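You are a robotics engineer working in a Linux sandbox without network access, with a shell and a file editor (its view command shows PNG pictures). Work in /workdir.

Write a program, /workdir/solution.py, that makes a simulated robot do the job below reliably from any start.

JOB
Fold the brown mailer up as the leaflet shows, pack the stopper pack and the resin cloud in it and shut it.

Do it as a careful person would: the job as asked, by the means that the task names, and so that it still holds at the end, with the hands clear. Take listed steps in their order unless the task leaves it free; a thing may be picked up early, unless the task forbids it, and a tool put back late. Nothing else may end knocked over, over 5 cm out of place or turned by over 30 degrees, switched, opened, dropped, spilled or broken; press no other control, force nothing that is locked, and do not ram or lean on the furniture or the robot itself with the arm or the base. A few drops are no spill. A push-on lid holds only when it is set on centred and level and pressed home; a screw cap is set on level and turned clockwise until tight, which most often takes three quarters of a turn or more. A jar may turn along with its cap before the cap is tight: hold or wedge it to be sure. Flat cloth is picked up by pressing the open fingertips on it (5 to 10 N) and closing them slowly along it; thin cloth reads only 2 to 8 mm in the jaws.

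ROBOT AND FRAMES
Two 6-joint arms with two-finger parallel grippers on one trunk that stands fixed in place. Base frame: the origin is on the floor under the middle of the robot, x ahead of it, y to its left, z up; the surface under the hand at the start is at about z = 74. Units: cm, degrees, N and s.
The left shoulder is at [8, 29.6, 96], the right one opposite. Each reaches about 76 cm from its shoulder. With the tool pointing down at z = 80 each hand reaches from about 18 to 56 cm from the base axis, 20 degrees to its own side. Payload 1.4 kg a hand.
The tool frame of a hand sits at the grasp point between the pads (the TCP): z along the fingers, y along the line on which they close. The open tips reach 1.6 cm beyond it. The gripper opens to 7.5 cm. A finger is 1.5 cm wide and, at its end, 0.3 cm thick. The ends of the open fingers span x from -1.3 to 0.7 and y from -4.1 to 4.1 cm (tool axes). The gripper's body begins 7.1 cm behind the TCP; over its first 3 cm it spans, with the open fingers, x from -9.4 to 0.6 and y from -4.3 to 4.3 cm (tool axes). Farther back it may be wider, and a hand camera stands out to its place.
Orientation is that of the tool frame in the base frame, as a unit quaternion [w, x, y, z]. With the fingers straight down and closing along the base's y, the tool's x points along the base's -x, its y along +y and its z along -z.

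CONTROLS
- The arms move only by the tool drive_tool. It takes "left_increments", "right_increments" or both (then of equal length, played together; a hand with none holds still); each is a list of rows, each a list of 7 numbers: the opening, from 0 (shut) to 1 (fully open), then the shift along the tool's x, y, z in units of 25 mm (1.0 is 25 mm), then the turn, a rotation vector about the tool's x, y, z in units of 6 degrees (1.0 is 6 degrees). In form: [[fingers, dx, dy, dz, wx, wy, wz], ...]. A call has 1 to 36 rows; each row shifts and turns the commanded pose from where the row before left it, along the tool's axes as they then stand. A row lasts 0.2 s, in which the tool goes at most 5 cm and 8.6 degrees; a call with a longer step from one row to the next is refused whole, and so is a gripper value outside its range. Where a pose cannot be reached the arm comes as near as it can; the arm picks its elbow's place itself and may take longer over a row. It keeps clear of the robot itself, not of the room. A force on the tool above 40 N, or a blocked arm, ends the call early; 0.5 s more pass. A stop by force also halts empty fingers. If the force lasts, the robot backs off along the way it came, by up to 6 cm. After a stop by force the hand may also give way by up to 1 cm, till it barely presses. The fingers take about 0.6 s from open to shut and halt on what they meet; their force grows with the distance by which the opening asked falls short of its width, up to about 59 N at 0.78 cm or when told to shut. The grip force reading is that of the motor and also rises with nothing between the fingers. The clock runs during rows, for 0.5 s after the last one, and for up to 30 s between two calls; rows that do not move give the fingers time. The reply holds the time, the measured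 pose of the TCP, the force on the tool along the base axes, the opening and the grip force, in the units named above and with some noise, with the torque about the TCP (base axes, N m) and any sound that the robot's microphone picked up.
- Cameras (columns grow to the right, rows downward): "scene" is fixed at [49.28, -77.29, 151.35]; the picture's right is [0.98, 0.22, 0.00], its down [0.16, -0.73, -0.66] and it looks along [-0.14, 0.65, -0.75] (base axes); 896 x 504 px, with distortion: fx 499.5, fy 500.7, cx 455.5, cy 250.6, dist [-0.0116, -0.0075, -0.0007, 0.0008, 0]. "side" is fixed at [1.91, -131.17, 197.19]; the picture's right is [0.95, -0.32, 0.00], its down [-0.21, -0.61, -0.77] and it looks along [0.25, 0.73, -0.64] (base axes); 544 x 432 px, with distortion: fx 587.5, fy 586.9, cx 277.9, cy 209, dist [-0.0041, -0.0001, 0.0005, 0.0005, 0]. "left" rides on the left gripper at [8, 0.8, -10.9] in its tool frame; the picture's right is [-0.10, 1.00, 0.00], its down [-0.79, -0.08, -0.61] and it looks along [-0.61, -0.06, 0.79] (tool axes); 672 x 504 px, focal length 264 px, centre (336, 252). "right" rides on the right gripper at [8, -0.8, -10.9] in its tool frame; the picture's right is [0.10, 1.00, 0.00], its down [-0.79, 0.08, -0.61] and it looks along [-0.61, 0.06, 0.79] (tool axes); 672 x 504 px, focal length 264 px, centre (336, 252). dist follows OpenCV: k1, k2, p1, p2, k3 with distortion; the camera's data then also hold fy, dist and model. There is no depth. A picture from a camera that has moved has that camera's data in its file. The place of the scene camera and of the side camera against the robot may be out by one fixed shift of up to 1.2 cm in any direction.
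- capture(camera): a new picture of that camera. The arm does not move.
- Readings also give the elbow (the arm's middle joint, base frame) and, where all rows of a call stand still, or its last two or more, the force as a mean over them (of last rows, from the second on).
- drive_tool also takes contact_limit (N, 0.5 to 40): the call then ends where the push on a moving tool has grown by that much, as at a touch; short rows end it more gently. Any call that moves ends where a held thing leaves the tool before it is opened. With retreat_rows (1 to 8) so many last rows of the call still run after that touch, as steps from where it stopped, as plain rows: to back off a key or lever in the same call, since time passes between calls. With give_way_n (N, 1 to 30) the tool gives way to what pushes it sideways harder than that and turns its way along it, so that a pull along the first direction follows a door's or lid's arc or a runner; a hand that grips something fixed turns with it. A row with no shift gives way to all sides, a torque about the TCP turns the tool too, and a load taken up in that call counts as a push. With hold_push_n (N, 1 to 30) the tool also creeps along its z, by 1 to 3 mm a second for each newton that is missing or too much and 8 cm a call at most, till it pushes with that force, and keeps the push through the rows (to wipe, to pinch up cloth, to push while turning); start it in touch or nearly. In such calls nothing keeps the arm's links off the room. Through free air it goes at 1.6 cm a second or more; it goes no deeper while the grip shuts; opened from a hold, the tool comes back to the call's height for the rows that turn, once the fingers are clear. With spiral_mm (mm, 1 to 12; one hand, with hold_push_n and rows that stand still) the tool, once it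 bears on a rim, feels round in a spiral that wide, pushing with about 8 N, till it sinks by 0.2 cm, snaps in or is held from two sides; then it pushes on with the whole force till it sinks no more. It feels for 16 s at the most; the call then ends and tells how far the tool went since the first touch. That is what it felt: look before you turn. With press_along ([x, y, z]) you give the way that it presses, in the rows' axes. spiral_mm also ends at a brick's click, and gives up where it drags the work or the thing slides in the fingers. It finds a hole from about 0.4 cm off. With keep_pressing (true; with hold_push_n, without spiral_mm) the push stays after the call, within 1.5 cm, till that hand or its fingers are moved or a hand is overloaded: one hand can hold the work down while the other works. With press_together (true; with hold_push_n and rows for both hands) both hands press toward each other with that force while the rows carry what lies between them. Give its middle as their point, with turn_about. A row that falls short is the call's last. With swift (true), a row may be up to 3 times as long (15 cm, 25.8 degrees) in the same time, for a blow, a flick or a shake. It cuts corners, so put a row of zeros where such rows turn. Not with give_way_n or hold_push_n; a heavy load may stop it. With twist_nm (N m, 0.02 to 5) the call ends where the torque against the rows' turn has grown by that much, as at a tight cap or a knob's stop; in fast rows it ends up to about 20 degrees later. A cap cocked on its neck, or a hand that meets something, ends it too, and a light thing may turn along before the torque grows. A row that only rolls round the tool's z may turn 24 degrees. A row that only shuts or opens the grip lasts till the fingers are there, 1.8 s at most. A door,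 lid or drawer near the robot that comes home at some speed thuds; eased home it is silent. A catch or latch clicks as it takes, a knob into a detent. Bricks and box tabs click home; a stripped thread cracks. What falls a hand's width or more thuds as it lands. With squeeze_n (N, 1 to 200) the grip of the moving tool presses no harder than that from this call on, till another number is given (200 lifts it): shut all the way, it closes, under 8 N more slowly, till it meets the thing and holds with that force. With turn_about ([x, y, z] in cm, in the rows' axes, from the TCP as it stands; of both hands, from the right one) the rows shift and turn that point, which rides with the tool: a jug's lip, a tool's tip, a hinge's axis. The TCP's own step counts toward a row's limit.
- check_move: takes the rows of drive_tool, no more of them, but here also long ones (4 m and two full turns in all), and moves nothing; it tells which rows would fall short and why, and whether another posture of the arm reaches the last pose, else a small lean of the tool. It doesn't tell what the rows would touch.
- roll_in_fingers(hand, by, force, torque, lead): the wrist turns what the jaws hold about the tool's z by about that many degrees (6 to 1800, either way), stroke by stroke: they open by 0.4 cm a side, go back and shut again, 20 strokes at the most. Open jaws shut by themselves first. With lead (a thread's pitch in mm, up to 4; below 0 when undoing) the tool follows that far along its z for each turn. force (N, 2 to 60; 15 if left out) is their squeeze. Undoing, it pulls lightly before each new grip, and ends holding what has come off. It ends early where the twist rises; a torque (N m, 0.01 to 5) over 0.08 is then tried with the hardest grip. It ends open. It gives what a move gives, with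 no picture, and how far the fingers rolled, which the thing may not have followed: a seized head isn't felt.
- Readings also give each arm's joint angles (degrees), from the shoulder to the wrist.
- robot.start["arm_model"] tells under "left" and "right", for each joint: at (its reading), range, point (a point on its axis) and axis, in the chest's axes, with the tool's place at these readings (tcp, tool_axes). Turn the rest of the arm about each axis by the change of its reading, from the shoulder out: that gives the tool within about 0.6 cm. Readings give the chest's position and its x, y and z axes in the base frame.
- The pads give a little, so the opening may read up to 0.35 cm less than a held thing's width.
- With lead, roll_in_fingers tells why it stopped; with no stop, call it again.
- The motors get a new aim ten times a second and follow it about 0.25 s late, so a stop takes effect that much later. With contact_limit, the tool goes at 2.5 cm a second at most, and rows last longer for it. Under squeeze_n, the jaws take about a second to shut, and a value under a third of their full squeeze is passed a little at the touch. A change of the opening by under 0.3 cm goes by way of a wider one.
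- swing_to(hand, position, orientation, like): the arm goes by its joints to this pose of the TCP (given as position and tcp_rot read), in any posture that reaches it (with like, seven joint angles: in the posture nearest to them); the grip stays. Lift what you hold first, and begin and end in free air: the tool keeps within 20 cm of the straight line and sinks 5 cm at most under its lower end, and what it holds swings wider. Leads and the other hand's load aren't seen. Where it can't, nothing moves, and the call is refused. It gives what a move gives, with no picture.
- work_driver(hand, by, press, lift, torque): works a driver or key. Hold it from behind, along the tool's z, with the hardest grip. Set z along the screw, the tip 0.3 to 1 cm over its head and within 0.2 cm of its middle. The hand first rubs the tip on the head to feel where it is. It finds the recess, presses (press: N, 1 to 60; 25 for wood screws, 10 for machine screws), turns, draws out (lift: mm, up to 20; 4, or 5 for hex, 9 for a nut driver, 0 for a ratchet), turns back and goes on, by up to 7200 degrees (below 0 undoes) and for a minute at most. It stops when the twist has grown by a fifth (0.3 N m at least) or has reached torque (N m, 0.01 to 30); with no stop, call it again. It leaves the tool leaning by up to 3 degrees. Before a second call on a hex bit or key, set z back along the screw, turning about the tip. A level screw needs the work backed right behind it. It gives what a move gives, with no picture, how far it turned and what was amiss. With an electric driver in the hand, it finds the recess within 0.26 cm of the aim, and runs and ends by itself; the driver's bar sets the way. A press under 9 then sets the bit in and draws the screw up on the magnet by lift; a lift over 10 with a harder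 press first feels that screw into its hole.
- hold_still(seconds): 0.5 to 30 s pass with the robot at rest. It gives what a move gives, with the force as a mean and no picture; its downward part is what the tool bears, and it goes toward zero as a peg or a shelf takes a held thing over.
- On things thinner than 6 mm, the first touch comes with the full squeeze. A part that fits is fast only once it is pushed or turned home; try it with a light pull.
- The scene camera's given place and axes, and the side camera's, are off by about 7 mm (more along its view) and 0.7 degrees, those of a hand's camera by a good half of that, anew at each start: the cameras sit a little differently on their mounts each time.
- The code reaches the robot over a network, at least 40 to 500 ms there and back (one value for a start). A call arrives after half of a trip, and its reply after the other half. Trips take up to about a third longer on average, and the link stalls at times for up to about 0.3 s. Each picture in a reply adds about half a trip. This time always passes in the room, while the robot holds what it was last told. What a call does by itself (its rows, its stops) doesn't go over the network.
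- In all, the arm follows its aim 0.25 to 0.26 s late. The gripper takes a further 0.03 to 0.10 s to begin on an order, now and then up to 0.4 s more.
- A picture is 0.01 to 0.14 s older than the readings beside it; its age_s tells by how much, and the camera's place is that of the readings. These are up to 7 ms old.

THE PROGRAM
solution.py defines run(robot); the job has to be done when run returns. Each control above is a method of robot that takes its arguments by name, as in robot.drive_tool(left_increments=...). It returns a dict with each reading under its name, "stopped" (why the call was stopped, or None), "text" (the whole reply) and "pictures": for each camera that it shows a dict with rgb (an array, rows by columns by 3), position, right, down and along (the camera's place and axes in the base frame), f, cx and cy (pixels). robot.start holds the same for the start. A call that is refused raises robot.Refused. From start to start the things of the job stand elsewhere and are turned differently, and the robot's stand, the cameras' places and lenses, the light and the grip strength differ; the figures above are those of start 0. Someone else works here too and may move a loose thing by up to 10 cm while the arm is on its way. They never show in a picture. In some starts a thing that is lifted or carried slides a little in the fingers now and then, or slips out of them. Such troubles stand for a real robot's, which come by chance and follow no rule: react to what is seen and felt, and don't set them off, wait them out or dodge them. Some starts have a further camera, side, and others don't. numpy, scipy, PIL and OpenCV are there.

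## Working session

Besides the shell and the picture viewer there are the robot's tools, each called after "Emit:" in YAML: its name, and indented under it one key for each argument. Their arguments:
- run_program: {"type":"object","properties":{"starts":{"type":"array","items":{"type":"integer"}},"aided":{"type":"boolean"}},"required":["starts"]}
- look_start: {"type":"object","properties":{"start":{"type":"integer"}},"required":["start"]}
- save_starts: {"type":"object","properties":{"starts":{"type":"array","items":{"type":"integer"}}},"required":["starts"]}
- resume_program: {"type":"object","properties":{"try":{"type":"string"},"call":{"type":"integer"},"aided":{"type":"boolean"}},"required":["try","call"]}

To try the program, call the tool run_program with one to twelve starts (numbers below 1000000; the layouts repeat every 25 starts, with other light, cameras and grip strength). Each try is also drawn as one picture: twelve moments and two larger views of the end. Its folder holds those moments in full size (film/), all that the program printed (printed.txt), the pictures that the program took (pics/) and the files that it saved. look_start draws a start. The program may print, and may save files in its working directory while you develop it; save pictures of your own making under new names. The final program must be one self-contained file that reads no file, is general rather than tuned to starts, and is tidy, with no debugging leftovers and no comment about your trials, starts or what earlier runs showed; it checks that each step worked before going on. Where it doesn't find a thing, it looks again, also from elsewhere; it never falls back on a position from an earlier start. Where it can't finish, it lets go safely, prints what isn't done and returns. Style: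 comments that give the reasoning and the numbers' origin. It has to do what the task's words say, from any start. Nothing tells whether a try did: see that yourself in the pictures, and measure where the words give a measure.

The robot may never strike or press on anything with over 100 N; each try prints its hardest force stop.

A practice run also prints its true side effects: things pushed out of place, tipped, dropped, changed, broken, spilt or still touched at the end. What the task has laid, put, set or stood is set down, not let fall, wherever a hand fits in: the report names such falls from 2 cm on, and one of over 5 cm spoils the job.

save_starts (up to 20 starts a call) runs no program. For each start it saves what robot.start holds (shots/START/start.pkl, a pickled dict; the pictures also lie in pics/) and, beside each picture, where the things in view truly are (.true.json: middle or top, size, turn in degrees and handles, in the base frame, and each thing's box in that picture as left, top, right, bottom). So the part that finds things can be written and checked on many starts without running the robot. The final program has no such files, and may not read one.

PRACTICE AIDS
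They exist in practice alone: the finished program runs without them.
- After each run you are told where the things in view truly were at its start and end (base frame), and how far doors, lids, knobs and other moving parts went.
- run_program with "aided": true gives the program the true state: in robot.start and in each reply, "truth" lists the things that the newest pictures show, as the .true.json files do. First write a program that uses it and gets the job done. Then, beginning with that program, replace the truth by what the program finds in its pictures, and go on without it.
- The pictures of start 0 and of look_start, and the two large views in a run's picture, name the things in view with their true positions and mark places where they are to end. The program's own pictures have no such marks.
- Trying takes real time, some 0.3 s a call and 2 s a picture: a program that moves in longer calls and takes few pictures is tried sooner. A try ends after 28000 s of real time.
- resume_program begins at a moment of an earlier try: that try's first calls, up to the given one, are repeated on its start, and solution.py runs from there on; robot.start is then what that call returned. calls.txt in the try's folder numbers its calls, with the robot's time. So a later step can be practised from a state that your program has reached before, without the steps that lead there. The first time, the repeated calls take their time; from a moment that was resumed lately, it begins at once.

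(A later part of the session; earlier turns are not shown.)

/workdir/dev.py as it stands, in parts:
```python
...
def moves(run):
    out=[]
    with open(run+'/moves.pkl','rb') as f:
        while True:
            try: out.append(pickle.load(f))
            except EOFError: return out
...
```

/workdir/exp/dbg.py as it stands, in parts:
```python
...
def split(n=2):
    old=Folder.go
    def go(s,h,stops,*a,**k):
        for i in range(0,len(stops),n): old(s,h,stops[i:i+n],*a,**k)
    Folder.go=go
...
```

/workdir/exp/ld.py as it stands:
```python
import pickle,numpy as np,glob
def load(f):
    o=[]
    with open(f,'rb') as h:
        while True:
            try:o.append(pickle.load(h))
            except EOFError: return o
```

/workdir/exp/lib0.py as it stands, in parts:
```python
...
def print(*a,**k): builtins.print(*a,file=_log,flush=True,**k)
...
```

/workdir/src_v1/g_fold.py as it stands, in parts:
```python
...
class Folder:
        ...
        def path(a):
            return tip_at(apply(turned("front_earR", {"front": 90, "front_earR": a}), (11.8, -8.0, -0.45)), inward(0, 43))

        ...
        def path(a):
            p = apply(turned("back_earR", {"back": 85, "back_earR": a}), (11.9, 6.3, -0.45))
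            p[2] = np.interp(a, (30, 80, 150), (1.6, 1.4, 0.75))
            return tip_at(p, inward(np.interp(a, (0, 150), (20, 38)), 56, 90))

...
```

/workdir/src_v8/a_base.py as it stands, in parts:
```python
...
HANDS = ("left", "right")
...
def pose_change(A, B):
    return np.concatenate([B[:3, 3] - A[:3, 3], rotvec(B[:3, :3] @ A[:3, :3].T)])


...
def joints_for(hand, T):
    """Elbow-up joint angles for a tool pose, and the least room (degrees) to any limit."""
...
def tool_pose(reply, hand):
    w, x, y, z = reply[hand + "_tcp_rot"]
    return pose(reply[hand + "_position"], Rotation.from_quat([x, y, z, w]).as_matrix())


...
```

```bash
cd /workdir; ./lg 88/70 clear | cut -c1-170 | grep -v "^spot" | tail -40; ./lg 88/119 pack | cut -c1-170 | tail -32; ./lg 88/124 | grep -v "^spot"| cut -c1-170 | tail -30
```

```text
!! close 157 0.5
157 >> left hand out of reach, approached as far as the arm can: row 1 (row 1: the arm would meet the other arm; short by 0.6 cm and 1.0 degrees)
158 >> left hand out of reach, approached as far as the arm can: row 1 (row 1: the arm would meet the other arm; short by 1.7 cm and 3.0 degrees)
failed: a move ended early: out of reach
164 42.9 7.7 -33 err -1.1 0.0 1 front:27~2(28) m 370/372
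== fold front 1
169 42.8 7.5 -33 err -1.1 -0.2 1 m 279/298
!! close 170 0.4
170 >> left hand out of reach, approached as far as the arm can: row 1 (row 1: the arm would meet the other arm; short by 0.8 cm and 2.0 degrees)
171 >> left hand out of reach, approached as far as the arm can: row 1 (row 1: the arm would meet the other arm; short by 1.8 cm and 4.0 degrees)
failed: a move ended early: out of reach
172 >> left hand out of reach, approached as far as the arm can: row 3 (row 3: the arm would meet the other arm; short by 1.4 cm and 0.0 degrees)
177 42.9 7.7 -33 err -1.1 -0.0 1 front:27~2(28) m 370/373
== fold front 2
182 42.8 7.5 -33 err -1.1 -0.2 1 m 283/299
!! close 183 0.5
183 >> left hand out of reach, approached as far as the arm can: row 4 (row 4: the arm would meet the other arm; short by 1.0 cm and 2.0 degrees)
184 >> left hand out of reach, approached as far as the arm can: row 1 (row 1: the arm would meet the other arm; short by 2.2 cm and 5.0 degrees)
failed: a move ended early: out of reach
!! close 185 0.3
185 >> left hand out of reach, approached as far as the arm can: row 3 (row 3: the arm would meet the other arm; short by 1.5 cm and 0.0 degrees)
!! close 186 0.7
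route right 106 24
!! close 187 0.7
190 42.8 7.6 -34 err -1.1 -0.1 0 front:27~2(28) m 371/372
== fold front 3
195 42.8 7.6 -33 err -1.1 -0.1 1 m 258/284
!! close 196 0.7
196 >> left hand out of reach, approached as far as the arm can: row 3 (row 3: the arm would meet the other arm; short by 0.5 cm and 1.0 degrees)
197 >> left hand out of reach, approached as far as the arm can: row 1 (row 1: the arm would meet the other arm; short by 1.4 cm and 3.0 degrees)
failed: a move ended early: out of reach
!! close 198 0.4
198 >> left hand out of reach, approached as far as the arm can: row 3 (row 3: the arm would meet the other arm; short by 0.9 cm and 0.0 degrees)
199 >> left hand out of reach, approached as far as the arm can: row 1 (row 1: the arm would meet the other arm; short by 2.6 cm and 0.0 degrees)
!! close 200 0.7
route right 118 24
!! close 201 0.7
204 42.8 7.7 -33 err -1.1 -0.0 1 front:27~2(28) m 372/373
FAILED front the crease 'front' does not stay folded
TRUE [43.8, 7.1, 74.2] -34.0 0 front=28
#### 088_start119
@pack 371 t=949
373 fit right 40 191 [0.4 -0.8 -0 -0.1 -0 -0.3]
TRUE relocate [51.5, 15.6, 74.1] -53.0 0 back=87 backEL?89 backER=89 front=89 frontEL=89 frontER=89 innerL?99 innerR=99 outerL?90 outerR=90 topL=80 topR=80
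376 fit right 103 190 [-0.2 0.5 0.2 0.4 0.3 0.5]
376 51.2 16.8 -51 err -1.1 0.4 2 frontEL:97~7(89) m 103/190
spot [51 17 -51] -> [48 16 -70] 13 -41
382 fit left 62 283 [0.9 -7.8 -0 -0 0 11.1]
TRUE relocate [53.1, 17.4, 81.0] -78.0 16 back=87 backEL?89 backER=89 front=82 frontEL=90 frontER=90 innerL=99 innerR=99 outerL=90 outerR=90 topL=80 topR=80
385 fit scene 86 149 [-1.5 10 -0 -0 0 6.7]
385 fit left 12 248 [-0 -0 -0 0 0 0.2]
385 48.8 23.6 -75 err -7.0 -2.9 3 tilt 16 front:91~1(82) frontEL:97~10(90) m 12/248
slip [1.8 -6 4.8 12.1 -19.1 -2.4]
390 fit right 69 214 [1 -1.3 0.1 0.1 -0.1 0.5]
TRUE relocate [53.1, 17.2, 74.1] -79.0 0 back=86 backEL?89 backER=89 front=82 frontEL=89 frontER=90 innerL?99 innerR=99 outerL?90 outerR=90 topL=80 topR=80
393 52.8 18.5 -77 err -1.3 -0.0 2 frontEL:97~12(89) m 132/149
398 52.7 18.4 -77 err -1.2 -0.2 2 topR:73~8(80) m 220/250
403 52.7 18.4 -77 err -1.2 -0.2 2 topR:70~7(80) m 216/242
FAILED wings the jaws missed the card
TRUE [53.1, 17.2, 74.1] -79.0 0 back=86 backEL?89 backER=89 front=82 frontEL?89 frontER=90 innerL?99 innerR=99 outerL?90 outerR=90 topL=80 topR=80
411 52.6 18.5 -77 err -1.3 -0.2 2 topR:68~7(80) m 221/242
416 52.7 18.4 -77 err -1.2 -0.2 2 topR:66~7(80) m 201/219
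421 52.7 18.4 -77 err -1.2 -0.2 2 topR:64~6(80) m 199/221
FAILED wings the jaws missed the card
TRUE [53.1, 17.2, 74.1] -79.0 0 back=86 backEL?89 backER=89 front=82 frontEL?89 frontER=90 innerL?99 innerR=99 outerL?90 outerR=90 topL=80 topR=80
#### 088_start124
!! close 18 0.1
FAILED survey the resin cloud was not found
TRUE [33.3, 36.8, 74.2] -135.0 0
!! close 82 0.2
FAILED survey the resin cloud was not found
TRUE [33.3, 36.8, 74.2] -135.0 0
```

```bash
cd /workdir && ./mont v/a.jpg 3 560 runs/088_start124/p003_scene.jpg runs/088_start124/p007_scene.jpg runs/088_start124/p011_scene.jpg runs/088_start124/p004_left.jpg runs/088_start124/p008_left.jpg runs/088_start124/p012_left.jpg;  ./lg 88/70 clear | cut -c1-150 | head -42
```

```text
#### 088_start70
@clear 69 t=138
spot [32 19 -38] -> [44 6 -35] 12 -12
spot [32 19 -38] -> [34 2 -45] -15 -66
== fold front 0
== fold front 0
spot [32 19 -38] -> [44 6 -35] 12 -12
slide [-5 15 0.2] [5 0 0.2]
72 32.1 18.6 -37 err -1.0 -0.0 1 m 235/236
80 43.0 7.6 -34 err -0.9 0.2 0 m 214/220
spot [43 8 -34] -> [44 6 -35] 12 10
83 42.9 7.3 -33 err -0.8 -0.2 1 m 172/172
85 42.8 7.2 -33 err -0.9 -0.3 1 m 128/128
95 42.9 7.3 -33 err -0.8 -0.3 1 front:29~1(28) m 274/279
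spot [43 7 -33] -> [44 6 -35] 12 10
100 42.8 7.1 -33 err -0.8 -0.5 1 m 276/295
!! close 101 0.9
101 >> left hand out of reach, approached as far as the arm can: row 3 (row 3: the arm would meet the other arm; short by 0.6 cm and 1.0 degrees)
102 >> left hand out of reach, approached as far as the arm can: row 1 (row 1: the arm would meet the other arm; short by 1.6 cm and 3.0 degrees)
failed: a move ended early: out of reach
!! close 103 0.5
103 >> left hand out of reach, approached as far as the arm can: row 3 (row 3: the arm would meet the other arm; short by 0.8 cm and 0.0 degrees)
104 >> left hand out of reach, approached as far as the arm can: row 1 (row 1: the arm would meet the other arm; short by 2.1 cm and 1.0 degrees)
!! close 105 0.4
route right 170 24
!! close 106 0.4
109 42.9 7.7 -34 err -1.0 -0.0 0 front:27~2(28) m 371/372
== fold front 1
spot [43 8 -34] -> [44 6 -35] 12 10
114 42.9 7.4 -33 err -1.0 -0.3 1 m 276/295
!! close 115 0.6
115 >> left hand out of reach, approached as far as the arm can: row 1 (row 1: the arm would meet the other arm; short by 0.4 cm and 1.0 degrees)
116 >> left hand out of reach, approached as far as the arm can: row 1 (row 1: the arm would meet the other arm; short by 1.4 cm and 3.0 degrees)
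failed: a move ended early: out of reach
122 42.9 7.6 -34 err -1.1 -0.1 0 front:27~2(28) m 369/374
== fold front 2
spot [43 8 -34] -> [44 6 -35] 12 10
127 42.8 7.4 -33 err -1.0 -0.3 1 m 282/297
!! close 128 0.6
128 >> left hand out of reach, approached as far as the arm can: row 3 (row 3: the arm would meet the other arm; short by 0.3 cm and 1.0 degrees)
129 >> left hand out of reach, approached as far as the arm can: row 1 (row 1: the arm would meet the other arm; short by 1.3 cm and 3.0 degrees)
failed: a move ended early: out of reach
```

View /workdir/v/a.jpg

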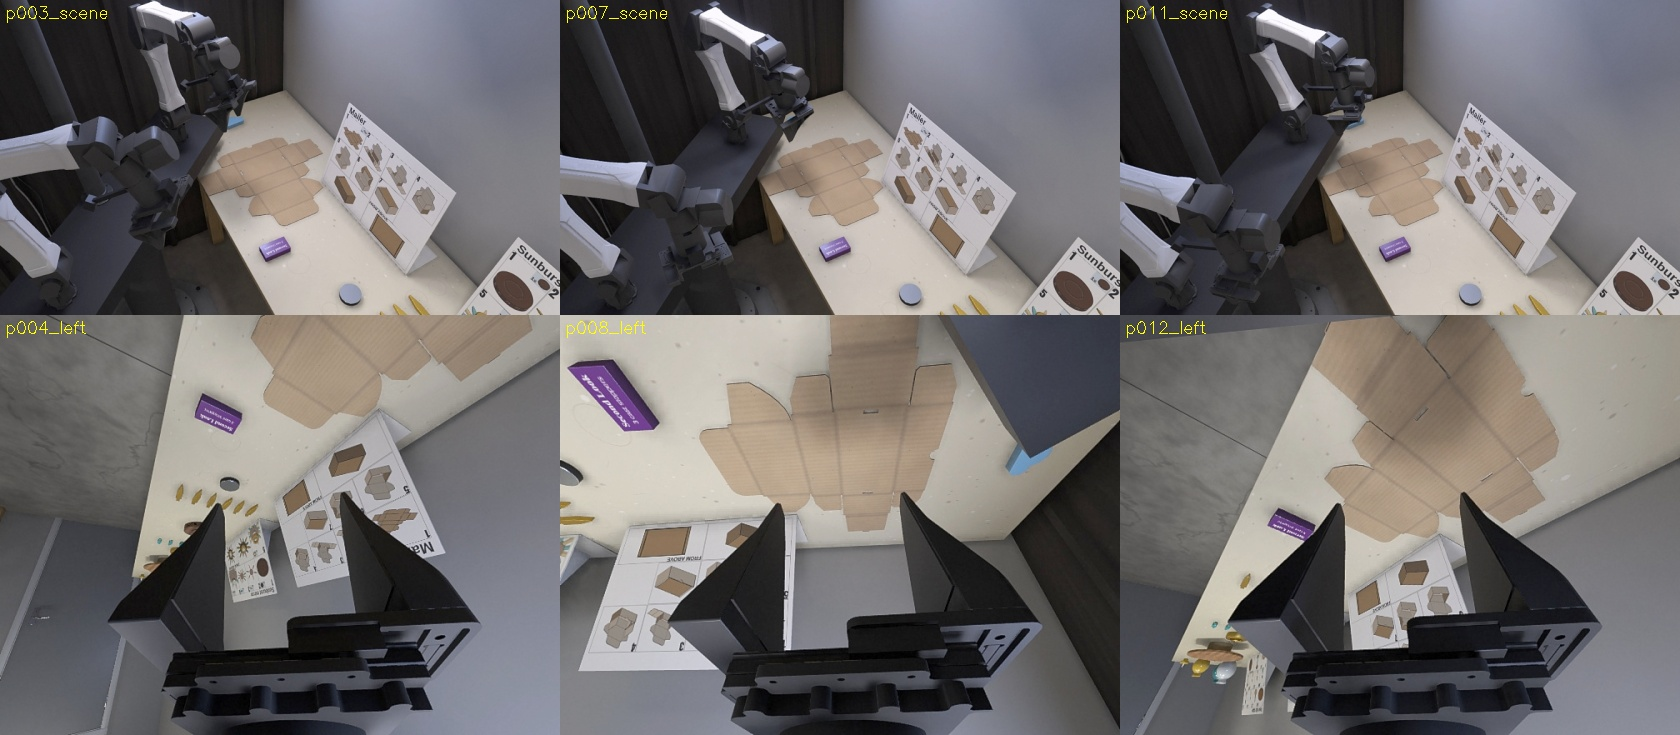

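```bash
cd /workdir && sed -n '/^class Stop/,$p' src/h_paths* | grep -v '^$' | head -120 | cut -c1-170; grep -n "def scoop_work" -A22 src/h_paths*; sed -n '/^def hand_capsules/,$p' src/c_model*
```

```text
class Stop(NamedTuple):
    """A waypoint of the right hand in the box frame: the tool's point at p, pressing down (N)."""
    p: np.ndarray
    R: np.ndarray
    gap: float = 0.0
    point: np.ndarray = TIP
    press: float = 0.0
    def shifted(self, *by):
        return self._replace(p=np.add(self.p, by))
    def backed(self, by):
        return self.shifted(*-by * self.R[:, 2])
    def opened(self, gap):
        return self._replace(gap=gap)
    def pressing(self, press):
        return self._replace(press=press)
    def folded(self, panel, **angles):
        """Carried along with a panel as the creases turn by these angles."""
        T = panel_poses(angles)[panel]
        return self._replace(p=apply(T, self.p), R=T[:3, :3] @ self.R)
    def tipped(self, u, by):
        """Carried along as the box is tipped about a line on the table, at u."""
        return self._replace(p=(u, 0, 0) + ry(by) @ (self.p - (u, 0, 0)), R=ry(by) @ self.R)
    def pose(self, hand, box):
        """The pose to command, mirrored for the left hand."""
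        s = SIDE[hand]
        T = box @ np.diag((s, 1, 1, 1)) @ tip_at(self.p, self.R, self.point) @ np.diag((1, s, 1, 1))
        return pushing(hand, T, -self.press * UP, self.point * (1, s, 1)) if self.press else T
def on(panel, u, v, z=0.0, **angles):
    """Where a point of the flat blank gets to when it is folded."""
    return apply(panel_poses(angles)[panel], (u, v, z))
def finger(side, gap):
    """The tip of the finger on one side of the tool's y."""
    return TIP + (0, side * max(gap, BOARD) / 2, 0)
def inward(turn, tilt, roll=0):
    """The tool tilted toward the box, its tail turned and its camera rolled toward the front."""
    return facing(lean(180 - turn, tilt), lean(-turn, 90)) @ rz(roll)
def forward(tilt):
    """The tool tilted toward the lid, closing along the box."""
    return facing(lean(90, tilt), (0, -1, 0))
STAND_OFF = Stop(vec(17, -3, 13), inward(10, 50), FULL_GAP)  # clear of an unfolded wing
EAR_LOOKOUT = Stop(vec(16, 0, 11), inward(0, 45), 2)  # midway, so that no ear is seen edge on
WALL_LOOKOUT = Stop(vec(17, 2, 10), inward(0, 35), 4.5)
HOLD = 30
LID_LOOKOUT = Stop(vec(15, -6, 19), inward(25, 66), FULL_GAP)
HOLD_DOWN = Stop(vec(19.5, -1.5, 0.2), forward(28), 0, CORNER, 12)
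class Prise:
    """One fingertip stands inside the front wall's crease, the other catches its edge, and the hand rocks over."""
    WIDTH = 6.25
    LOOKOUT = Stop(vec(8, -6, 8), inward(10, 15), FULL_GAP)
    def __init__(self, angle=0):
        span, self.height = self.WIDTH * cosd(angle), self.WIDTH * sind(angle)
        self.gap = min(FULL_GAP, span + 1.4)
        self.v = self.gap - span - 5.65
        self.closing = self.gap - span + 0.1  # brings the inner tip just up to the crease
        self.down = self.at(-3.5, 0)
    def at(self, angle, closed, press=0):
        gap = self.gap - closed
        p = vec(6, self.v - 0.5 * closed, 0.25 - 0.3 * sind(max(angle, 0)))
        return Stop(p, rx(-angle) @ inward(0, 0), gap, finger(-1, gap), press)
    def standing(self, share):
        """Pressing on both tips while they close. At a lean of about 2 degrees, which this sweeps
        through, the outer one is on the table and the inner one on the board."""
        s = self.at(-3.5 + 2.3 * share, share * self.closing)
        return Stop(s.p + s.R @ (TIP - s.point), s.R, s.gap, TIP, 17)
    def rocked(self, angle):
        return self.at(angle, self.closing, 21).opened(self.WIDTH - 0.8)
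def front_grip(angle=90, gap=0, u=4.8, tilt=40):
    """The jaws on the front wall, the outer finger lying against it, leaving room for the other hand."""
    upright = Stop(vec(u, -5.15 + max(gap - BOARD, 0) / 2, 4.3), inward(0, tilt), gap)
    return upright.folded("front", front=angle - 90)
def front_bend(angle=90, gap=0):
    """The grip for bending that wall, just beside its thumb notch."""
    return front_grip(angle, gap, 2.4, 20)
def front_scoop(angle, gap):
    """The outer finger under the low front wall; leaning further than for 50 degrees, the wrist meets the robot."""
    return front_bend(50, gap).shifted(*on("front", 0, -11.4, front=angle) - on("front", 0, -11.4, front=50))
def back_grip(angle, gap=0):
    """The jaws on a back ear. Bending the ear a little keeps the wrist off the table and in range."""
    bent = np.interp(angle, (30, 60, 90, 146), (27, 8, 0, -20))
    flat = Stop(vec(10.9, 8.8, BOARD / 2), facing(lean(213, 90), (0, -1, 0)), gap)
    return flat.folded("back_earR", back=angle, back_earR=bent)
def tipping(hand, share, lift=1.1):
    """The holder tips the blank and lifts it. Its back sags, which leaves the far ear 3.5 to 7 cm high."""
    return {hand: back_grip(45 - 15 * share).shifted(0, 0.5 * share, 2.4 * share),
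            OTHER[hand]: front_grip(90 - 4 * share).tipped(21.9, 10 * share).shifted(0, 0, lift * share)}
def lid_grip(angle=90, gap=0):
    """The jaws across a wing onto the lid, whose crease is still stiff, so that they hold the back wall."""
    return Stop(vec(6.8, 15.65, BOARD / 2), facing(lean(210, 90), (0, -1, 0)), gap).folded("lid", back=angle + 1)
def front_push(most, angle, press):
    """Past the most that the wrist turns, the jaws open a little and the upper finger pushes the wall on."""
    R, play = front_bend(most).R, 2.5 * sind(angle - most)  # the wall reaches 2.5 cm in between the fingers
    return Stop(front_bend(angle).p, R, BOARD + play, TIP + (0, np.sign(R[2, 1]) * play / 2, 0), press)
def ear_push(wall, angle):
    """The shut tips behind an ear; low on the back ear, so as to pass under the wing."""
    if wall == "front":
        return Stop(on("front_earR", 11.8, -8.0, -0.45, front=90, front_earR=angle), inward(0, 43))
    p = on("back_earR", 11.9, 6.3, -0.45, back=86, back_earR=angle)
    p[2] = np.interp(angle, (30, 80, 160), (1.7, 1.9, 1.1))
    return Stop(p, inward(np.interp(angle, (0, 150), (20, 38)), 56, 90))
def side_stroke(total, tilt=45, gap=None):
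    """The inner fingertip near the inner wall's end, with the side folded this far in all.
    It slides toward that end as the wall comes down, which pulls the narrow top level.
    Without a gap given, the other finger stands just outside the outer wall."""
    def way(a):
        return vec(cosd(a), 0, sind(a))
    outer, top = min(total, 90), min(total, np.interp(total, (230, 260), (180, 165)))
    end = vec(8.84, -1, BOARD / 2) + 6.3 * way(outer) + 0.67 * way(top) + 6.2 * way(total)
    spare = np.interp(total, (45, 90, 180, 255), (1.6, 2.6, 2.9, 1.4))
    p = end - spare * way(max(total, 45)) + 0.15 * way(max(total, 45) - 90)
    if gap is None:
        gap = min((9.05 - p[0]) / cosd(tilt), FULL_GAP)
    return Stop(p, ry(tilt) @ forward(28), gap, TIP + (0, gap / 2, 0))
SIDE_SCOOP = [side_stroke(9, 45, 0).shifted(*d) for d in ((4.5, 0, 1.5), (3, 0, 0), (-0.3, 0, 0))]
SIDE_ROLL = {a[0]: side_stroke(*a) for a in (
    (25, 45, 0), (35, 45, 0), (45, 45, 0), (55, 45, 0), (67, 45, 3), (78, 45, 6), (90, 45, 7.5), (110, 45, 7.5),
    (130, 45, 7.5), (150, 45), (170, 40), (190, 25), (205, 13), (225, 4), (240, 0), (255, 0))}
def front_nudge(v):
    """The shut tips before the front wall."""
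    return Stop(vec(5.5, v, 5), forward(28), 0, TIP - (0.7, 0, 0))
def side_pinch(z, roll=0, gap=0):
223:def scoop_work(hand):
224-    return together(hand, [front_scoop(20, 3).backed(2.8)], HOLD_DOWN)
225-
226-
227-def prise_work(hand):
228-    return together(hand, [Prise().at(42, 1.5), Prise().down]) + scoop_work(hand)
229-
230-
231-def front_work(hand):
232-    return together(hand, [front_bend(138), front_bend(90)])
233-
234-
235-def back_work(hand):
236-    return [{hand: back_grip(132)}, tipping(hand, 1), tipping(hand, 0), {hand: tipping(hand, 1)[hand].backed(5.5)}]
237-
238-
239-EAR_WORK = [ear_push(wall, a) for wall in ("back", "front") for a in (-28, 150)]
240-SIDE_WORK = SIDE_SCOOP[:2] + [SIDE_ROLL[a] for a in (45, 90, 150, 190, 255)] + [front_nudge(-8)]
241-WING_WORK = [wing_grip(-10, 84).backed(6), wing_grip(-10, 84), wing_grip(60), wing_grip(130),
242-             wing_pinch(14, 2.7, 6), wing_pinch(4.4, 5, 1)]
243-
244-
245-def lid_work(hand):
def hand_capsules(T):
    palm = [(*apply(T, [(x, -3, -6.5), (x, 3, -6.5)]), 2.0) for x in (-7.6, -4.4, -1.2)]
    return palm + [(*apply(T, [(0, 0, 1.0), (x, 0, -4.5)]), 0.7) for x in (0, -6.5)]


def spheres(capsules):
    a, b, r = (np.array(c) for c in zip(*capsules))
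    return np.vstack([a, (a + b) / 2, b]), np.tile(r, 3)


PLATE = vec(-5, -44, 82), vec(16, 44, 89.3)  # opposite corners


def self_clearance(poses):
    """How near the arms come to each other and to the plate that carries them."""
    bodies = [arm_capsules(hand, T) + hand_capsules(T) for hand, T in poses.items()]
    pts, radii = spheres([capsule for body in bodies for capsule in body[2:]])
    plate = (np.linalg.norm(pts - np.clip(pts, *PLATE), axis=1) - radii).min()
    return min(plate, segment_gaps(*bodies).min()) if len(bodies) == 2 else plate
```

```bash
cd /workdir && ./lw 88/119 pack | cut -c1-200 | head -24; ls runs/088_start119/[pf]3[7-9]* | xargs -n1 basename | tr '\n' ' '; ./mont v/a.jpg 3 560 runs/088_start119/f373_right.jpg runs/088_start119/f376_right.jpg runs/088_start119/p383_scene.jpg runs/088_start119/p385_right.jpg runs/088_start119/f398_right.jpg runs/088_start70/film/*05*.jpg 2>&1 | tail -1
```

```text
#### 088_start119
@pack 371 t=949
372 r [10 -5.2 8.1] [-0.1 -0.7 -0.5] F [1 8 -4] g 4.0
373 fit right 40 191 [0.4 -0.8 -0 -0.1 -0 -0.3] x=51.5 y=15.6 z=74.1 yaw=-53 tilt=0 back=87 backER=89 front=89 frontEL=89 frontER=89 innerR=99 outerR=90 topL=80 topR=80
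376 fit right 103 190 [-0.2 0.5 0.2 0.4 0.3 0.5]
376 51.2 16.8 -51 err -1.1 0.4 2 frontEL:97~7(89) m 103/190
377 r [4.8 -5.2 4.7] [-0.2 -0.3 -0.1] F [0 -3 -1] g 3.5
379 r [4.8 -5.2 4.3] [-0.1 -0.2 0.4] F [1 5 2] g 0.2
spot [51 17 -51] -> [48 16 -70] 13 -41
381 l [17 -3 13] [0.5 0.2 0.2] F [0 1 2] g 7.5
382 fit left 62 283 [0.9 -7.8 -0 -0 0 11.1] x=53.1 y=17.4 z=81 yaw=-78 tilt=16 front=82 innerL=99 outerL=90
385 fit scene 86 149 [-1.5 10 -0 -0 0 6.7]
385 fit left 12 248 [-0 -0 -0 0 0 0.2]
385 48.8 23.6 -75 err -7.0 -2.9 3 tilt 16 front:91~1(82) frontEL:97~10(90) m 12/248
slip [1.8 -6 4.8 12.1 -19.1 -2.4]
387 r [8.7 -5.8 8.9] [-1.1 2.7 6.4] F [1 -2 1] g 4.5
389 r [10 -6 8.1] [-1.2 2.7 5.7] F [1 -3 -1] g 4.0
390 fit right 69 214 [1 -1.3 0.1 0.1 -0.1 0.5] z=74.1 tilt=0
393 52.8 18.5 -77 err -1.3 -0.0 2 frontEL:97~12(89) m 132/149
394 r [4.8 -5.8 4.6] [-1.6 3 6.3] F [4 -9 0] g 3.5
397 r [10 -6 8.1] [-1.4 2.7 5.8] F [2 -7 0] g 3.9
398 52.7 18.4 -77 err -1.2 -0.2 2 topR:73~8(80) m 220/250
399 r [4.8 -5.6 4.7] [-1.7 2.9 6.4] F [4 -10 0] g 3.5
f373_right.jpg f376_right.jpg f376_scene.jpg f382_left.jpg f385_left.jpg f385_scene.jpg f390_right.jpg f393_right.jpg f393_scene.jpg f398_right.jpg p370_left.jpg p373_right.jpg p374_scene.jpg p375_left.jpg p376_right.jpg p382_left.jpg p383_scene.jpg p384_left.jpg p385_right.jpg p390_right.jpg p391_scene.jpg p392_left.jpg p393_right.jpg p398_right.jpg TypeError: unsupported operand type(s) for /: 'NoneType' and 'float'
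```

```bash
cd /workdir && python3 - <<'E'
import sys; sys.path.insert(0,'exp')
from ld import load
M=load('runs/088_start119/moves.pkl')
print(type(M[0]), M[0].keys() if isinstance(M[0],dict) else [type(x) for x in M[0]])
E
grep -n "def trace_move" -A22 exp/dbg.py; sed -n '379,383p' runs/088_start119/calls.txt | cut -c1-400
```

```text
<class 'tuple'> [<class 'int'>, <class 'dict'>, <class 'dict'>]
46:def trace_move(rig,rows):
47-    B=rig.est.box()
48-    with open('moves.pkl','ab') as f: pickle.dump((G.n,dict(rig.command),{k:v for k,v in rig.reply.items() if k not in('pictures','truth')}),f)
49-    if G.verbose:
50-        for h in rows:
51-            pt=G.pt.get(h,TIP); a=apply(inv(B)@rig.where(h),pt)
52-            log(G.n,h[0],a,'e',a-apply(inv(B)@rig.aim(h),pt),'F',np.round(rig.force(h)@B[:3,:3]).astype(int),'g',rig.reply[h+'_finger_gap'])
53-        if G.dry: tell(' '.join(f'{k}={v:.0f}' for k,v in G.touch.items()),1)
54-    for l in rig.reply['text'].split('\n'):
55-        if not l.startswith(('clock','left_','right_','chest','left joints','right joints','stops so','hardest press')): log(G.n,'  >>',l[:250])
56-    if G.strict and 'left the tool' not in rig.reply['text'] and (rig.reply['stopped'] or 'out of reach' in rig.reply['text']): raise SystemExit
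57-def checkpoint(b,name):
58-    """save state so that resume_program can go on from this call"""
59-    d=dict(b.rig.__dict__); d['est']=dict(b.est.__dict__); d.pop('reply'); d.pop('robot')
60-    pickle.dump((d,(b.table and b.table.__dict__,b.items,[{k:(v.__name__ if callable(v) else v) for k,v in o.__dict__.items() if k not in('bench','rig','est')} for o in (G.folder,G.packer)]),G.n,G.T),open(f'ck_{name}.pkl','wb')); log('CHECKPOINT',name,'call',G.n,'clock',b.rig.reply['clock'])
61-def restore(b,blob):
62-    d,(t,b.items,o),G.n,T=pickle.loads(blob); G.folder.__dict__.update(o[0]); G.folder.grip_at=globals().get(G.folder.grip_at); G.packer.__dict__.update(o[1]); b.est.__dict__.update(d.pop('est')); b.rig.__dict__.update(d); G.T={**T,**G.T}
63-    b.table=Table.__new__(Table); b.table.__dict__.update(t)
64-def trace_survey(b,pics):
65-    tb=b.table; im=np.dstack([np.clip(tb.to_any*12+60,0,255)*(tb.to_any>0)]*3).astype(np.uint8); im[tb.to_tall<0]=(90,0,0); im[abs(tb.depth(tb.cells))<.6]=(0,0,255)
66-    im[tb.index(np.vstack([apply(b.est.box(),surface_points({})),b.item_points()]))]=(0,120,0); cv2.imwrite('map.png',im[::-1,::-1])
67-    log('SURVEY edge',tb.azimuth,tb.edge,[len(s) for s in b.rig.shifts.values()],*[v.round(2) for v in b.rig.tints.values()]); trace_state(b,{})
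68-    for n,T in b.items.items(): trace_item(n,(T,0))
379 963.1 s drive_tool
380 965.6 s drive_tool
381 970.4 s drive_tool
382 970.8 s capture
383 971.3 s capture
```

```bash
cd /workdir && python3 - <<'E'
import sys; sys.path.insert(0,'exp')
from ld import load
exec(open('dev.py').read().split('def load')[0])
M=load('runs/088_start119/moves.pkl')
for n,c,r in M:
    if n in (379,380,381,387,389,394,404,405,406,407,408,409,410):
        print(n,c['right'][:3,3].round(1),r['right_position'],pose_change(c['right'],tool_pose(r,'right')).round(1),r['right_joint angles'],joints_for('right',c['right'])[0].round(0),round(joints_for('right',c['right'])[1]),r['right_force'],r['stopped'])
    if n==380: print(r['text'])
E
sed -n '/^def joints_for/,/^def pushing/p' src/a_base*; grep -n "RANGE\|LIMIT" src/a_base* | head
```

```text
379 [51.2  7.1 79.5] [51.02, 7.03, 79.92] [-0.2 -0.   0.4 -0.2  0.3  0.4] [32.1, 79.1, 0.0, 21.6, 66.7, 49.4, -86.1] [ 32.  78. -65.  64.  40. -86.] 1 [4.5, 2.6, 2.4] None
380 [45.4  6.9 79.1] [48.17, 9.15, 82.78] [ 2.8  2.3  3.6  7.1 -8.2  1.8] [37.3, 47.9, 0.0, 82.4, 10.6, 58.0, -60.0] [ 38.  50.  -7.  18.  30. -58.] 55 [-5.2, -9.9, 18.2] None
clock: 965.6
left_position: [25.12, 27.68, 97.57]
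left_tcp_rot: [0.118, -0.013, 0.993, -0.003]
left_force: [1.0, -0.6, 0.6]
left_wrist_torque: [0.0, -0.03, 0.03]
left_finger_gap: 7.45
left_grip_force: 0.1
left_joint angles: [6.4, -20.7, 0.0, 121.6, 65.6, 91.4, 7.8]
left_elbow: [-1.3, 30.8, 120.7]
right_position: [48.17, 9.15, 82.78]
right_tcp_rot: [-0.366, 0.741, -0.53, -0.191]
right_force: [-5.2, -9.9, 18.2]
right_wrist_torque: [0.47, -0.1, 0.04]
right_finger_gap: 0.23
right_grip_force: 57.7
right_joint angles: [37.3, 47.9, 0.0, 82.4, 10.6, 58.0, -60.0]
right_elbow: [23.21, -16.9, 113.69]
right joints allow a turn about the tool's z of: [180.0, -50.0]
chest position: [-0.04, -0.01, 96.01]
chest axes: [[1.0, 0.0, 0.0004], [0.0, 1.0, 0.0003], [-0.0004, -0.0003, 1.0]]
381 [45.4  6.9 79.1] [47.96, 8.86, 83.8] [ 2.6  2.   4.7  7.9 -6.7  1.6] [36.8, 46.6, 0.0, 82.3, 12.3, 56.6, -59.1] [ 38.  50.  -7.  18.  30. -58.] 55 [-6.5, -3.8, -0.8] None
387 [46.6 10.9 84. ] [48.85, 12.48, 90.03] [ 2.2  1.5  6.   8.6 -8.7  1.6] [38.2, 58.9, 0.0, 42.1, 47.5, 53.4, -60.3] [ 39.  66. -53.  56.  34. -58.] 7 [-1.4, -1.4, 1.3] None
389 [46.6  9.5 83.2] [48.85, 11.27, 88.49] [ 2.2  1.7  5.3  8.5 -7.9  1.7] [37.3, 55.0, 0.0, 53.3, 40.1, 53.1, -61.6] [ 38.  60. -39.  47.  34. -60.] 16 [-2.7, -1.6, -1.0] None
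394 [49.2  9.5 79.7] [51.69, 11.63, 85.61] [ 2.5  2.1  5.9  8.6 -7.7  2.2] [36.1, 61.2, 0.0, 48.9, 35.8, 53.8, -61.8] [ 37.  66. -41.  41.  33. -60.] 15 [-7.5, -5.4, -0.2] None
404 [49.2  9.5 79.8] [51.76, 11.57, 85.72] [ 2.5  2.1  6.   8.5 -7.5  2. ] [35.8, 64.7, 0.0, 41.2, 42.2, 52.9, -61.2] [ 36.  69. -48.  47.  34. -60.] 9 [-11.9, -7.2, -0.5] None
405 [49.2  9.5 79.8] [51.79, 11.6, 85.73] [ 2.5  2.1  6.   8.5 -7.5  2. ] [35.8, 64.8, 0.0, 41.1, 42.2, 52.8, -61.3] [ 36.  69. -48.  47.  34. -60.] 9 [-5.9, -4.3, -0.6] None
406 [51.6  7.9 95.1] [52.5, 7.93, 100.38] [ 0.9  0.   5.3  8.  -7.6  1.6] [31.2, 48.8, 0.0, 42.9, 48.5, 47.1, -65.8] [ 33.  59. -60.  61.  39. -65.] 3 [0.3, 1.1, -2.2] None
408 [ 52.1   3.9 109.1] [51.22, 1.91, 113.84] [-0.9 -2.   4.8  8.2 -8.   2. ] [24.2, 31.0, 0.0, 50.7, 46.8, 38.4, -68.0] [ 27.  48. -65.  66.  45. -67.] 1 [-4.6, -1.3, -5.3] None
409 [ 23.  -28.4  96.8] [25.38, -28.88, 93.24] [ 2.4 -0.4 -3.5  8.7 -7.9  2.2] [-4.2, -20.7, 0.0, 131.9, 54.6, 80.4, -3.0] [  5. -19.  32.  70.  -1.   6.] 18 [2.4, 0.4, 1.8] None
410 [49.7  4.4 83.2] [52.11, 6.0, 88.6] [ 2.4  1.6  5.4  8.3 -7.7  1.4] [30.6, 54.1, 0.0, 54.3, 42.6, 50.5, -66.3] [ 32.  59. -37.  49.  36. -65.] 18 [-3.2, -2.9, 0.6] None
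def joints_for(hand, T):
    """Elbow-up joint angles for a tool pose, and the least room (degrees) to any limit."""
    w = apply(T, WRIST_IN_TOOL) - ARM_BASE[hand]
    a1 = atan2d(w[1], w[0])
    M = rz(-a1) @ T[:3, :3] @ TOOL_AT_ZERO.T
    pitch = atan2d(-M[2, 0], M[0, 0])
    a5 = np.degrees(np.arcsin(np.clip(M[1, 0], -1, 1)))
    a6 = atan2d(-M[1, 2], M[1, 1])
    r = np.hypot(w[0], w[1]) - 2.0 - WRIST_LINK * cosd(pitch)
    z = w[2] + WRIST_LINK * sind(pitch)
    d = np.hypot(r, z)
    c = (d * d - UPPER_ARM ** 2 - FOREARM ** 2) / (2 * UPPER_ARM * FOREARM)
    bend = np.degrees(np.arccos(np.clip(c, -1, 1)))
    a2 = 90 - atan2d(z, r) - atan2d(FOREARM * sind(bend), UPPER_ARM + FOREARM * cosd(bend))
    a3 = bend - 90 + FOREARM_BEND
    q = vec(a1, a2, a3, pitch - a2 - a3, a5, a6)
    room = min((q - JOINT_LOW).min(), (JOINT_HIGH - q).min(), 6.0 * (UPPER_ARM + FOREARM - d))
    return q, room


def tool_pose(reply, hand):
    w, x, y, z = reply[hand + "_tcp_rot"]
    return pose(reply[hand + "_position"], Rotation.from_quat([x, y, z, w]).as_matrix())


def arm_chain(hand, q):
    """Tool pose for joint angles, with a point on each joint's axis and that axis."""
    R1 = rz(q[0])
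    R2 = R1 @ ry(q[1])
    R3 = R2 @ ry(q[2])
    R4 = R3 @ ry(q[3])
    R5 = R4 @ rz(q[4])
    R = R5 @ rx(q[5]) @ TOOL_AT_ZERO
    shoulder = ARM_BASE[hand] + 2.0 * R1[:, 0]
    elbow = shoulder + UPPER_ARM * R2[:, 2]
    pitch = elbow + R3 @ (24.5, 0, 6.0)
    wrist = pitch + WRIST_LINK * R4[:, 0]
    points = np.array([ARM_BASE[hand], shoulder, elbow, pitch, wrist, wrist])
    axes = np.array([UP, R1[:, 1], R1[:, 1], R1[:, 1], R4[:, 2], R5[:, 0]])
    return pose(wrist - R @ WRIST_IN_TOOL, R), points, axes


def within_reach(hand, T, margin):
    """The nearest pose that leaves the joints a margin; the fingertips' place counts more than the lean."""
    q, room = joints_for(hand, T)
    if room >= margin:
        return T
    low, high = JOINT_LOW + margin, JOINT_HIGH - margin
    low[2] = FOREARM_BEND - 80 + margin  # the elbow stays bent

    def error(q):
        return pose_change(T @ pose(TIP), arm_chain(hand, q)[0] @ pose(TIP)) * (1, 1, 1, 0.06, 0.06, 0.06)

    return arm_chain(hand, least_squares(error, np.clip(q, low, high), bounds=(low, high), max_nfev=12).x)[0]


JOINT_STIFFNESS = vec(250, 280, 250, 35, 14, 11)  # N m per radian, from force readings against lag


def pushing(hand, T, force, point):
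```

```bash
cd /workdir && python3 - <<'E'
import sys,glob; sys.path.insert(0,'exp')
from ld import load
exec(open('dev.py').read().split('def load')[0])
P=[];low=[]
for d in sorted(glob.glob('runs/08[1478]_*')):
    M=load(d+'/moves.pkl'); out=[]
    for i,(n,c,r) in enumerate(M):
        for h in HANDS:
            e=pose_change(c[h],tool_pose(r,h)); a,b=np.linalg.norm(e[:3]),np.linalg.norm(e[3:])
            if c[h][2,3]>88 and r[h+'_finger_gap']>7:
                P.append((a,b))
                if (a>1.3 or b>2.5): out.append((n,h[0],round(a,1),round(b)))
            m=joints_for(h,c[h])
            if m[1]<4 and m[0][2]<-55: low.append((d[-7:],n,round(m[1]),round(a,1),round(b)))
    if out: print(d,len(out),out[:4])
print(np.percentile(P,[50,90,99],axis=0).round(2)); print(len(low),low[::max(1,len(low)//25)])
E
```

```text
runs/081_start29 5 [(381, 'r', np.float64(0.5), 3), (387, 'r', np.float64(6.9), 52), (388, 'r', np.float64(6.9), 52), (390, 'r', np.float64(7.4), 28)]
runs/087_start69 1 [(317, 'l', np.float64(3.4), 7)]
runs/087_start71 3 [(222, 'r', np.float64(2.5), 1), (223, 'r', np.float64(2.5), 1), (224, 'r', np.float64(2.3), 1)]
runs/088_start119 2 [(409, 'r', np.float64(4.3), 12), (427, 'r', np.float64(4.3), 12)]
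runs/088_start69 1 [(182, 'r', np.float64(1.7), 1)]
[[0.19 0.49]
 [0.36 1.09]
 [0.55 1.43]]
102 [('start25', 124, 1, np.float64(3.9), 9), ('start28', 200, 1, np.float64(0.2), 1), ('start44', 149, 3, np.float64(0.4), 0), ('start44', 182, 1, np.float64(0.9), 2), ('start44', 285, 2, np.float64(1.0), 1), ('start44', 338, 1, np.float64(0.3), 1), ('start45', 130, 1, np.float64(0.5), 1), ('start38', 61, 3, np.float64(0.4), 0), ('start41', 268, 2, np.float64(0.2), 0), ('start53', 152, 2, np.float64(0.6), 1), ('start63', 65, 2, np.float64(0.5), 1), ('start69', 183, 1, np.float64(0.5), 1), ('start69', 299, 1, np.float64(0.2), 1), ('tart103', 191, 1, np.float64(0.1), 1), ('tart106', 114, 1, np.float64(0.3), 1), ('tart119', 201, 1, np.float64(0.4), 1), ('tart119', 312, 1, np.float64(1.1), 2), ('tart119', 377, 1, np.float64(0.3), 1), ('tart119', 406, 3, np.float64(5.4), 11), ('tart119', 424, 2, np.float64(5.6), 11), ('start69', 163, 1, np.float64(0.4), 1), ('start69', 175, 1, np.float64(2.5), 8), ('start69', 300, 3, np.float64(0.3), 1), ('start69', 304, 1, np.float64(1.6), 2), ('start69', 309, 1, np.float64(0.3), 1), ('start69', 376, 1, np.float64(0.3), 1)]
```

```bash
cd /workdir && grep -n "def true_pose" -B14 -A22 src/e_state*; sed -n '/^class Table/,$p' src/g_find*; cat mk; grep -n "def main" -A28 exp/dbg.py
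```

```text
45-        return {name: self.x[self.at[name]][0] for name in CREASES}
46-
47-    def spread(self, name):
48-        return np.sqrt(np.diag(self.P)[self.at[name]])
49-
50-    @staticmethod
51-    def error_model(hand, T):
52-        """How each of an arm's errors moves the tool at a read pose."""
53-        _, points, axes = arm_chain(hand, joints_for(hand, T)[0])
54-        p, R, O = T[:3, 3], T[:3, :3], np.zeros((3, 3))
55-        joints = np.hstack([np.radians(np.cross(axes, p - points)), axes]).T
56-        lever = np.radians(np.cross(np.eye(3), p - ARM_BASE[hand])).T
57-        return np.hstack([joints, np.block([[R, O], [O, R]]), np.block([[np.eye(3), lever], [O, np.eye(3)]])])
58-
59:    def true_pose(self, hand, read):
60-        return nudged(read, self.error_model(hand, read) @ self.x[self.at[hand]])
61-
62-    def read_pose(self, hand, true):
63-        """The reading at which the tool truly stands at a pose."""
64-        read = true
65-        for _ in range(2):
66-            read = nudged(true, -self.error_model(hand, read) @ self.x[self.at[hand]])
67-        return read
68-
69-    def see(self, view, tries=None):
70-        """Learn from a view; False if too little of it matches.
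71-
72-        tries lists guesses at the angles of some creases; the one that fits best is taken."""
73-        name, read = view.pic.camera, view.pic.read
74-        self.assume("play", 0, ARM_PLAY)
75-        model = self.error_model(name, read) if name in HANDS else None
76-
77-        def camera(x):
78-            if model is None:
79-                return inv(self.box(x)) @ nudged(read, x[self.at[name]])
80-            return inv(self.box(x)) @ nudged(read, model @ x[self.at[name]] + x[self.at["play"]]) @ self.mount[name]
81-
class Table:
    """A map of the table in cells of 1 cm: its front edge, and how far each place is from other things."""

    ORIGIN, SHAPE = vec(-10, -70), (115, 165)

    def __init__(self, views, own):
        """own lists points of the mailer and the items, which are no obstacles."""
        self.cells = np.dstack(np.indices(self.SHAPE)) + self.ORIGIN
        P = np.dstack([self.cells, np.full(self.SHAPE, TABLE_Z)]).reshape(-1, 3)
        seen, bare, clean = np.zeros((3, *self.SHAPE))
        for view in views:
            uv = view.pic.project(P)
            shown = view.shows(uv).reshape(self.SHAPE)
            other = shown & (sample(view.coloured("table").astype(np.float32), uv) < 0.5).reshape(self.SHAPE)
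            seen += shown
            bare += shown & ~other
            # Views disagree by a cell or so; thin things are widened first, lest they average out.
            clean += shown & ~widened(other, 3)
        covered = np.zeros(self.SHAPE, bool)
        covered[self.index(own)] = True
        covered = widened(covered, 5)
        bare = cv2.medianBlur((bare > 0.4 * seen).astype(np.uint8), 3)
        labels = cv2.connectedComponents(bare | covered, connectivity=4)[1]
        top = labels == np.bincount(labels[covered]).argmax()
        # The front edge is the line with most bare table behind it and most of anything else before it.
        sign = np.where(top, 1.0, -1.0) * ~covered * (seen > 0)
        lines = []
        for azimuth in range(-70, 71):
            depth = np.clip(self.cells @ (cosd(azimuth), sind(azimuth)), 0, 70).astype(int)
            steps = np.convolve(np.bincount(depth.ravel(), sign.ravel()), [1] * 4 + [-1] * 4, "same")[12:55]
            lines.append((steps.max(), azimuth, 12 + steps.argmax()))
        _, self.azimuth, self.edge = max(lines)
        judged = (seen > 0) & (self.depth(self.cells) > 3) & ~widened(covered, 5)
        # Whatever is over 9 cm across is taken to be tall: walls, the leaflet's stand.
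        self.to_tall = signed_distance(widened(~widened(top | ~judged, 9), 9))
        self.to_any = signed_distance(cv2.medianBlur((judged & ~(top & (clean > 0.4 * seen))).astype(np.uint8), 3) > 0)

    def index(self, P):
        at = np.clip(np.round(np.asarray(P)[..., :2] - self.ORIGIN), 0, np.subtract(self.SHAPE, 1)).astype(int)
        return at[..., 0], at[..., 1]

    def depth(self, P):
        """How far points lie behind the front edge."""
        return np.asarray(P)[..., :2] @ (cosd(self.azimuth), sind(self.azimuth)) - self.edge
#!/bin/bash
# mk exp.py [checkpoint.pkl ...]
cd /workdir; cat src/*.py exp/dbg.py > solution.py
e=$1; shift
python3 - "$@" >> solution.py <<'PY'
import sys,re,os
o={}
for p in sys.argv[1:]:
    name=p.split('ck_')[1][:-4]
    t=[float(l.split()[5]) for l in open(os.path.dirname(p)+'/log.txt') if l.startswith('CHECKPOINT '+name+' ')][-1]
    o[t]=(name,open(p,'rb').read())
print('BLOBS='+repr(o))
PY
cat $e >> solution.py; python3 -m py_compile solution.py
96:def main(robot,last='end',pics=(),again=1):
97-    j=Job(Spy(robot)); b=j.bench; G.rig,G.folder,G.packer=b.rig,j.folder,j.packer; names=NAMES_; S=[(n,f) for n,(_,f) in zip(names,j.steps())]; i=0
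98-    if BLOBS: AFTER,BLOB=BLOBS[min(BLOBS,key=lambda t:abs(t-robot.start['clock']))]; restore(b,BLOB); i=names.index(AFTER)+1
99-    for n,f in S[i:names.index(last)+1]:
100-        G.pics=n in pics
101-        for k in range(again+1):
102-            try: f(); break
103-            except Failed as e: log('FAILED',n,e); b.rig.picture('scene'); tell(); j.withdraw()
104-        else: return b
105-        checkpoint(b,n)
106-    b.rig.picture('scene'); tell('END'); return b
107-def split(n=2):
108-    old=Folder.go
109-    def go(s,h,stops,*a,**k):
110-        for i in range(0,len(stops),n): old(s,h,stops[i:i+n],*a,**k)
111-    Folder.go=go
112-def telling():
113-    global trace_stop
114-    old=trace_stop
115-    def trace_stop(f,h,s): old(f,h,s); tell()
```

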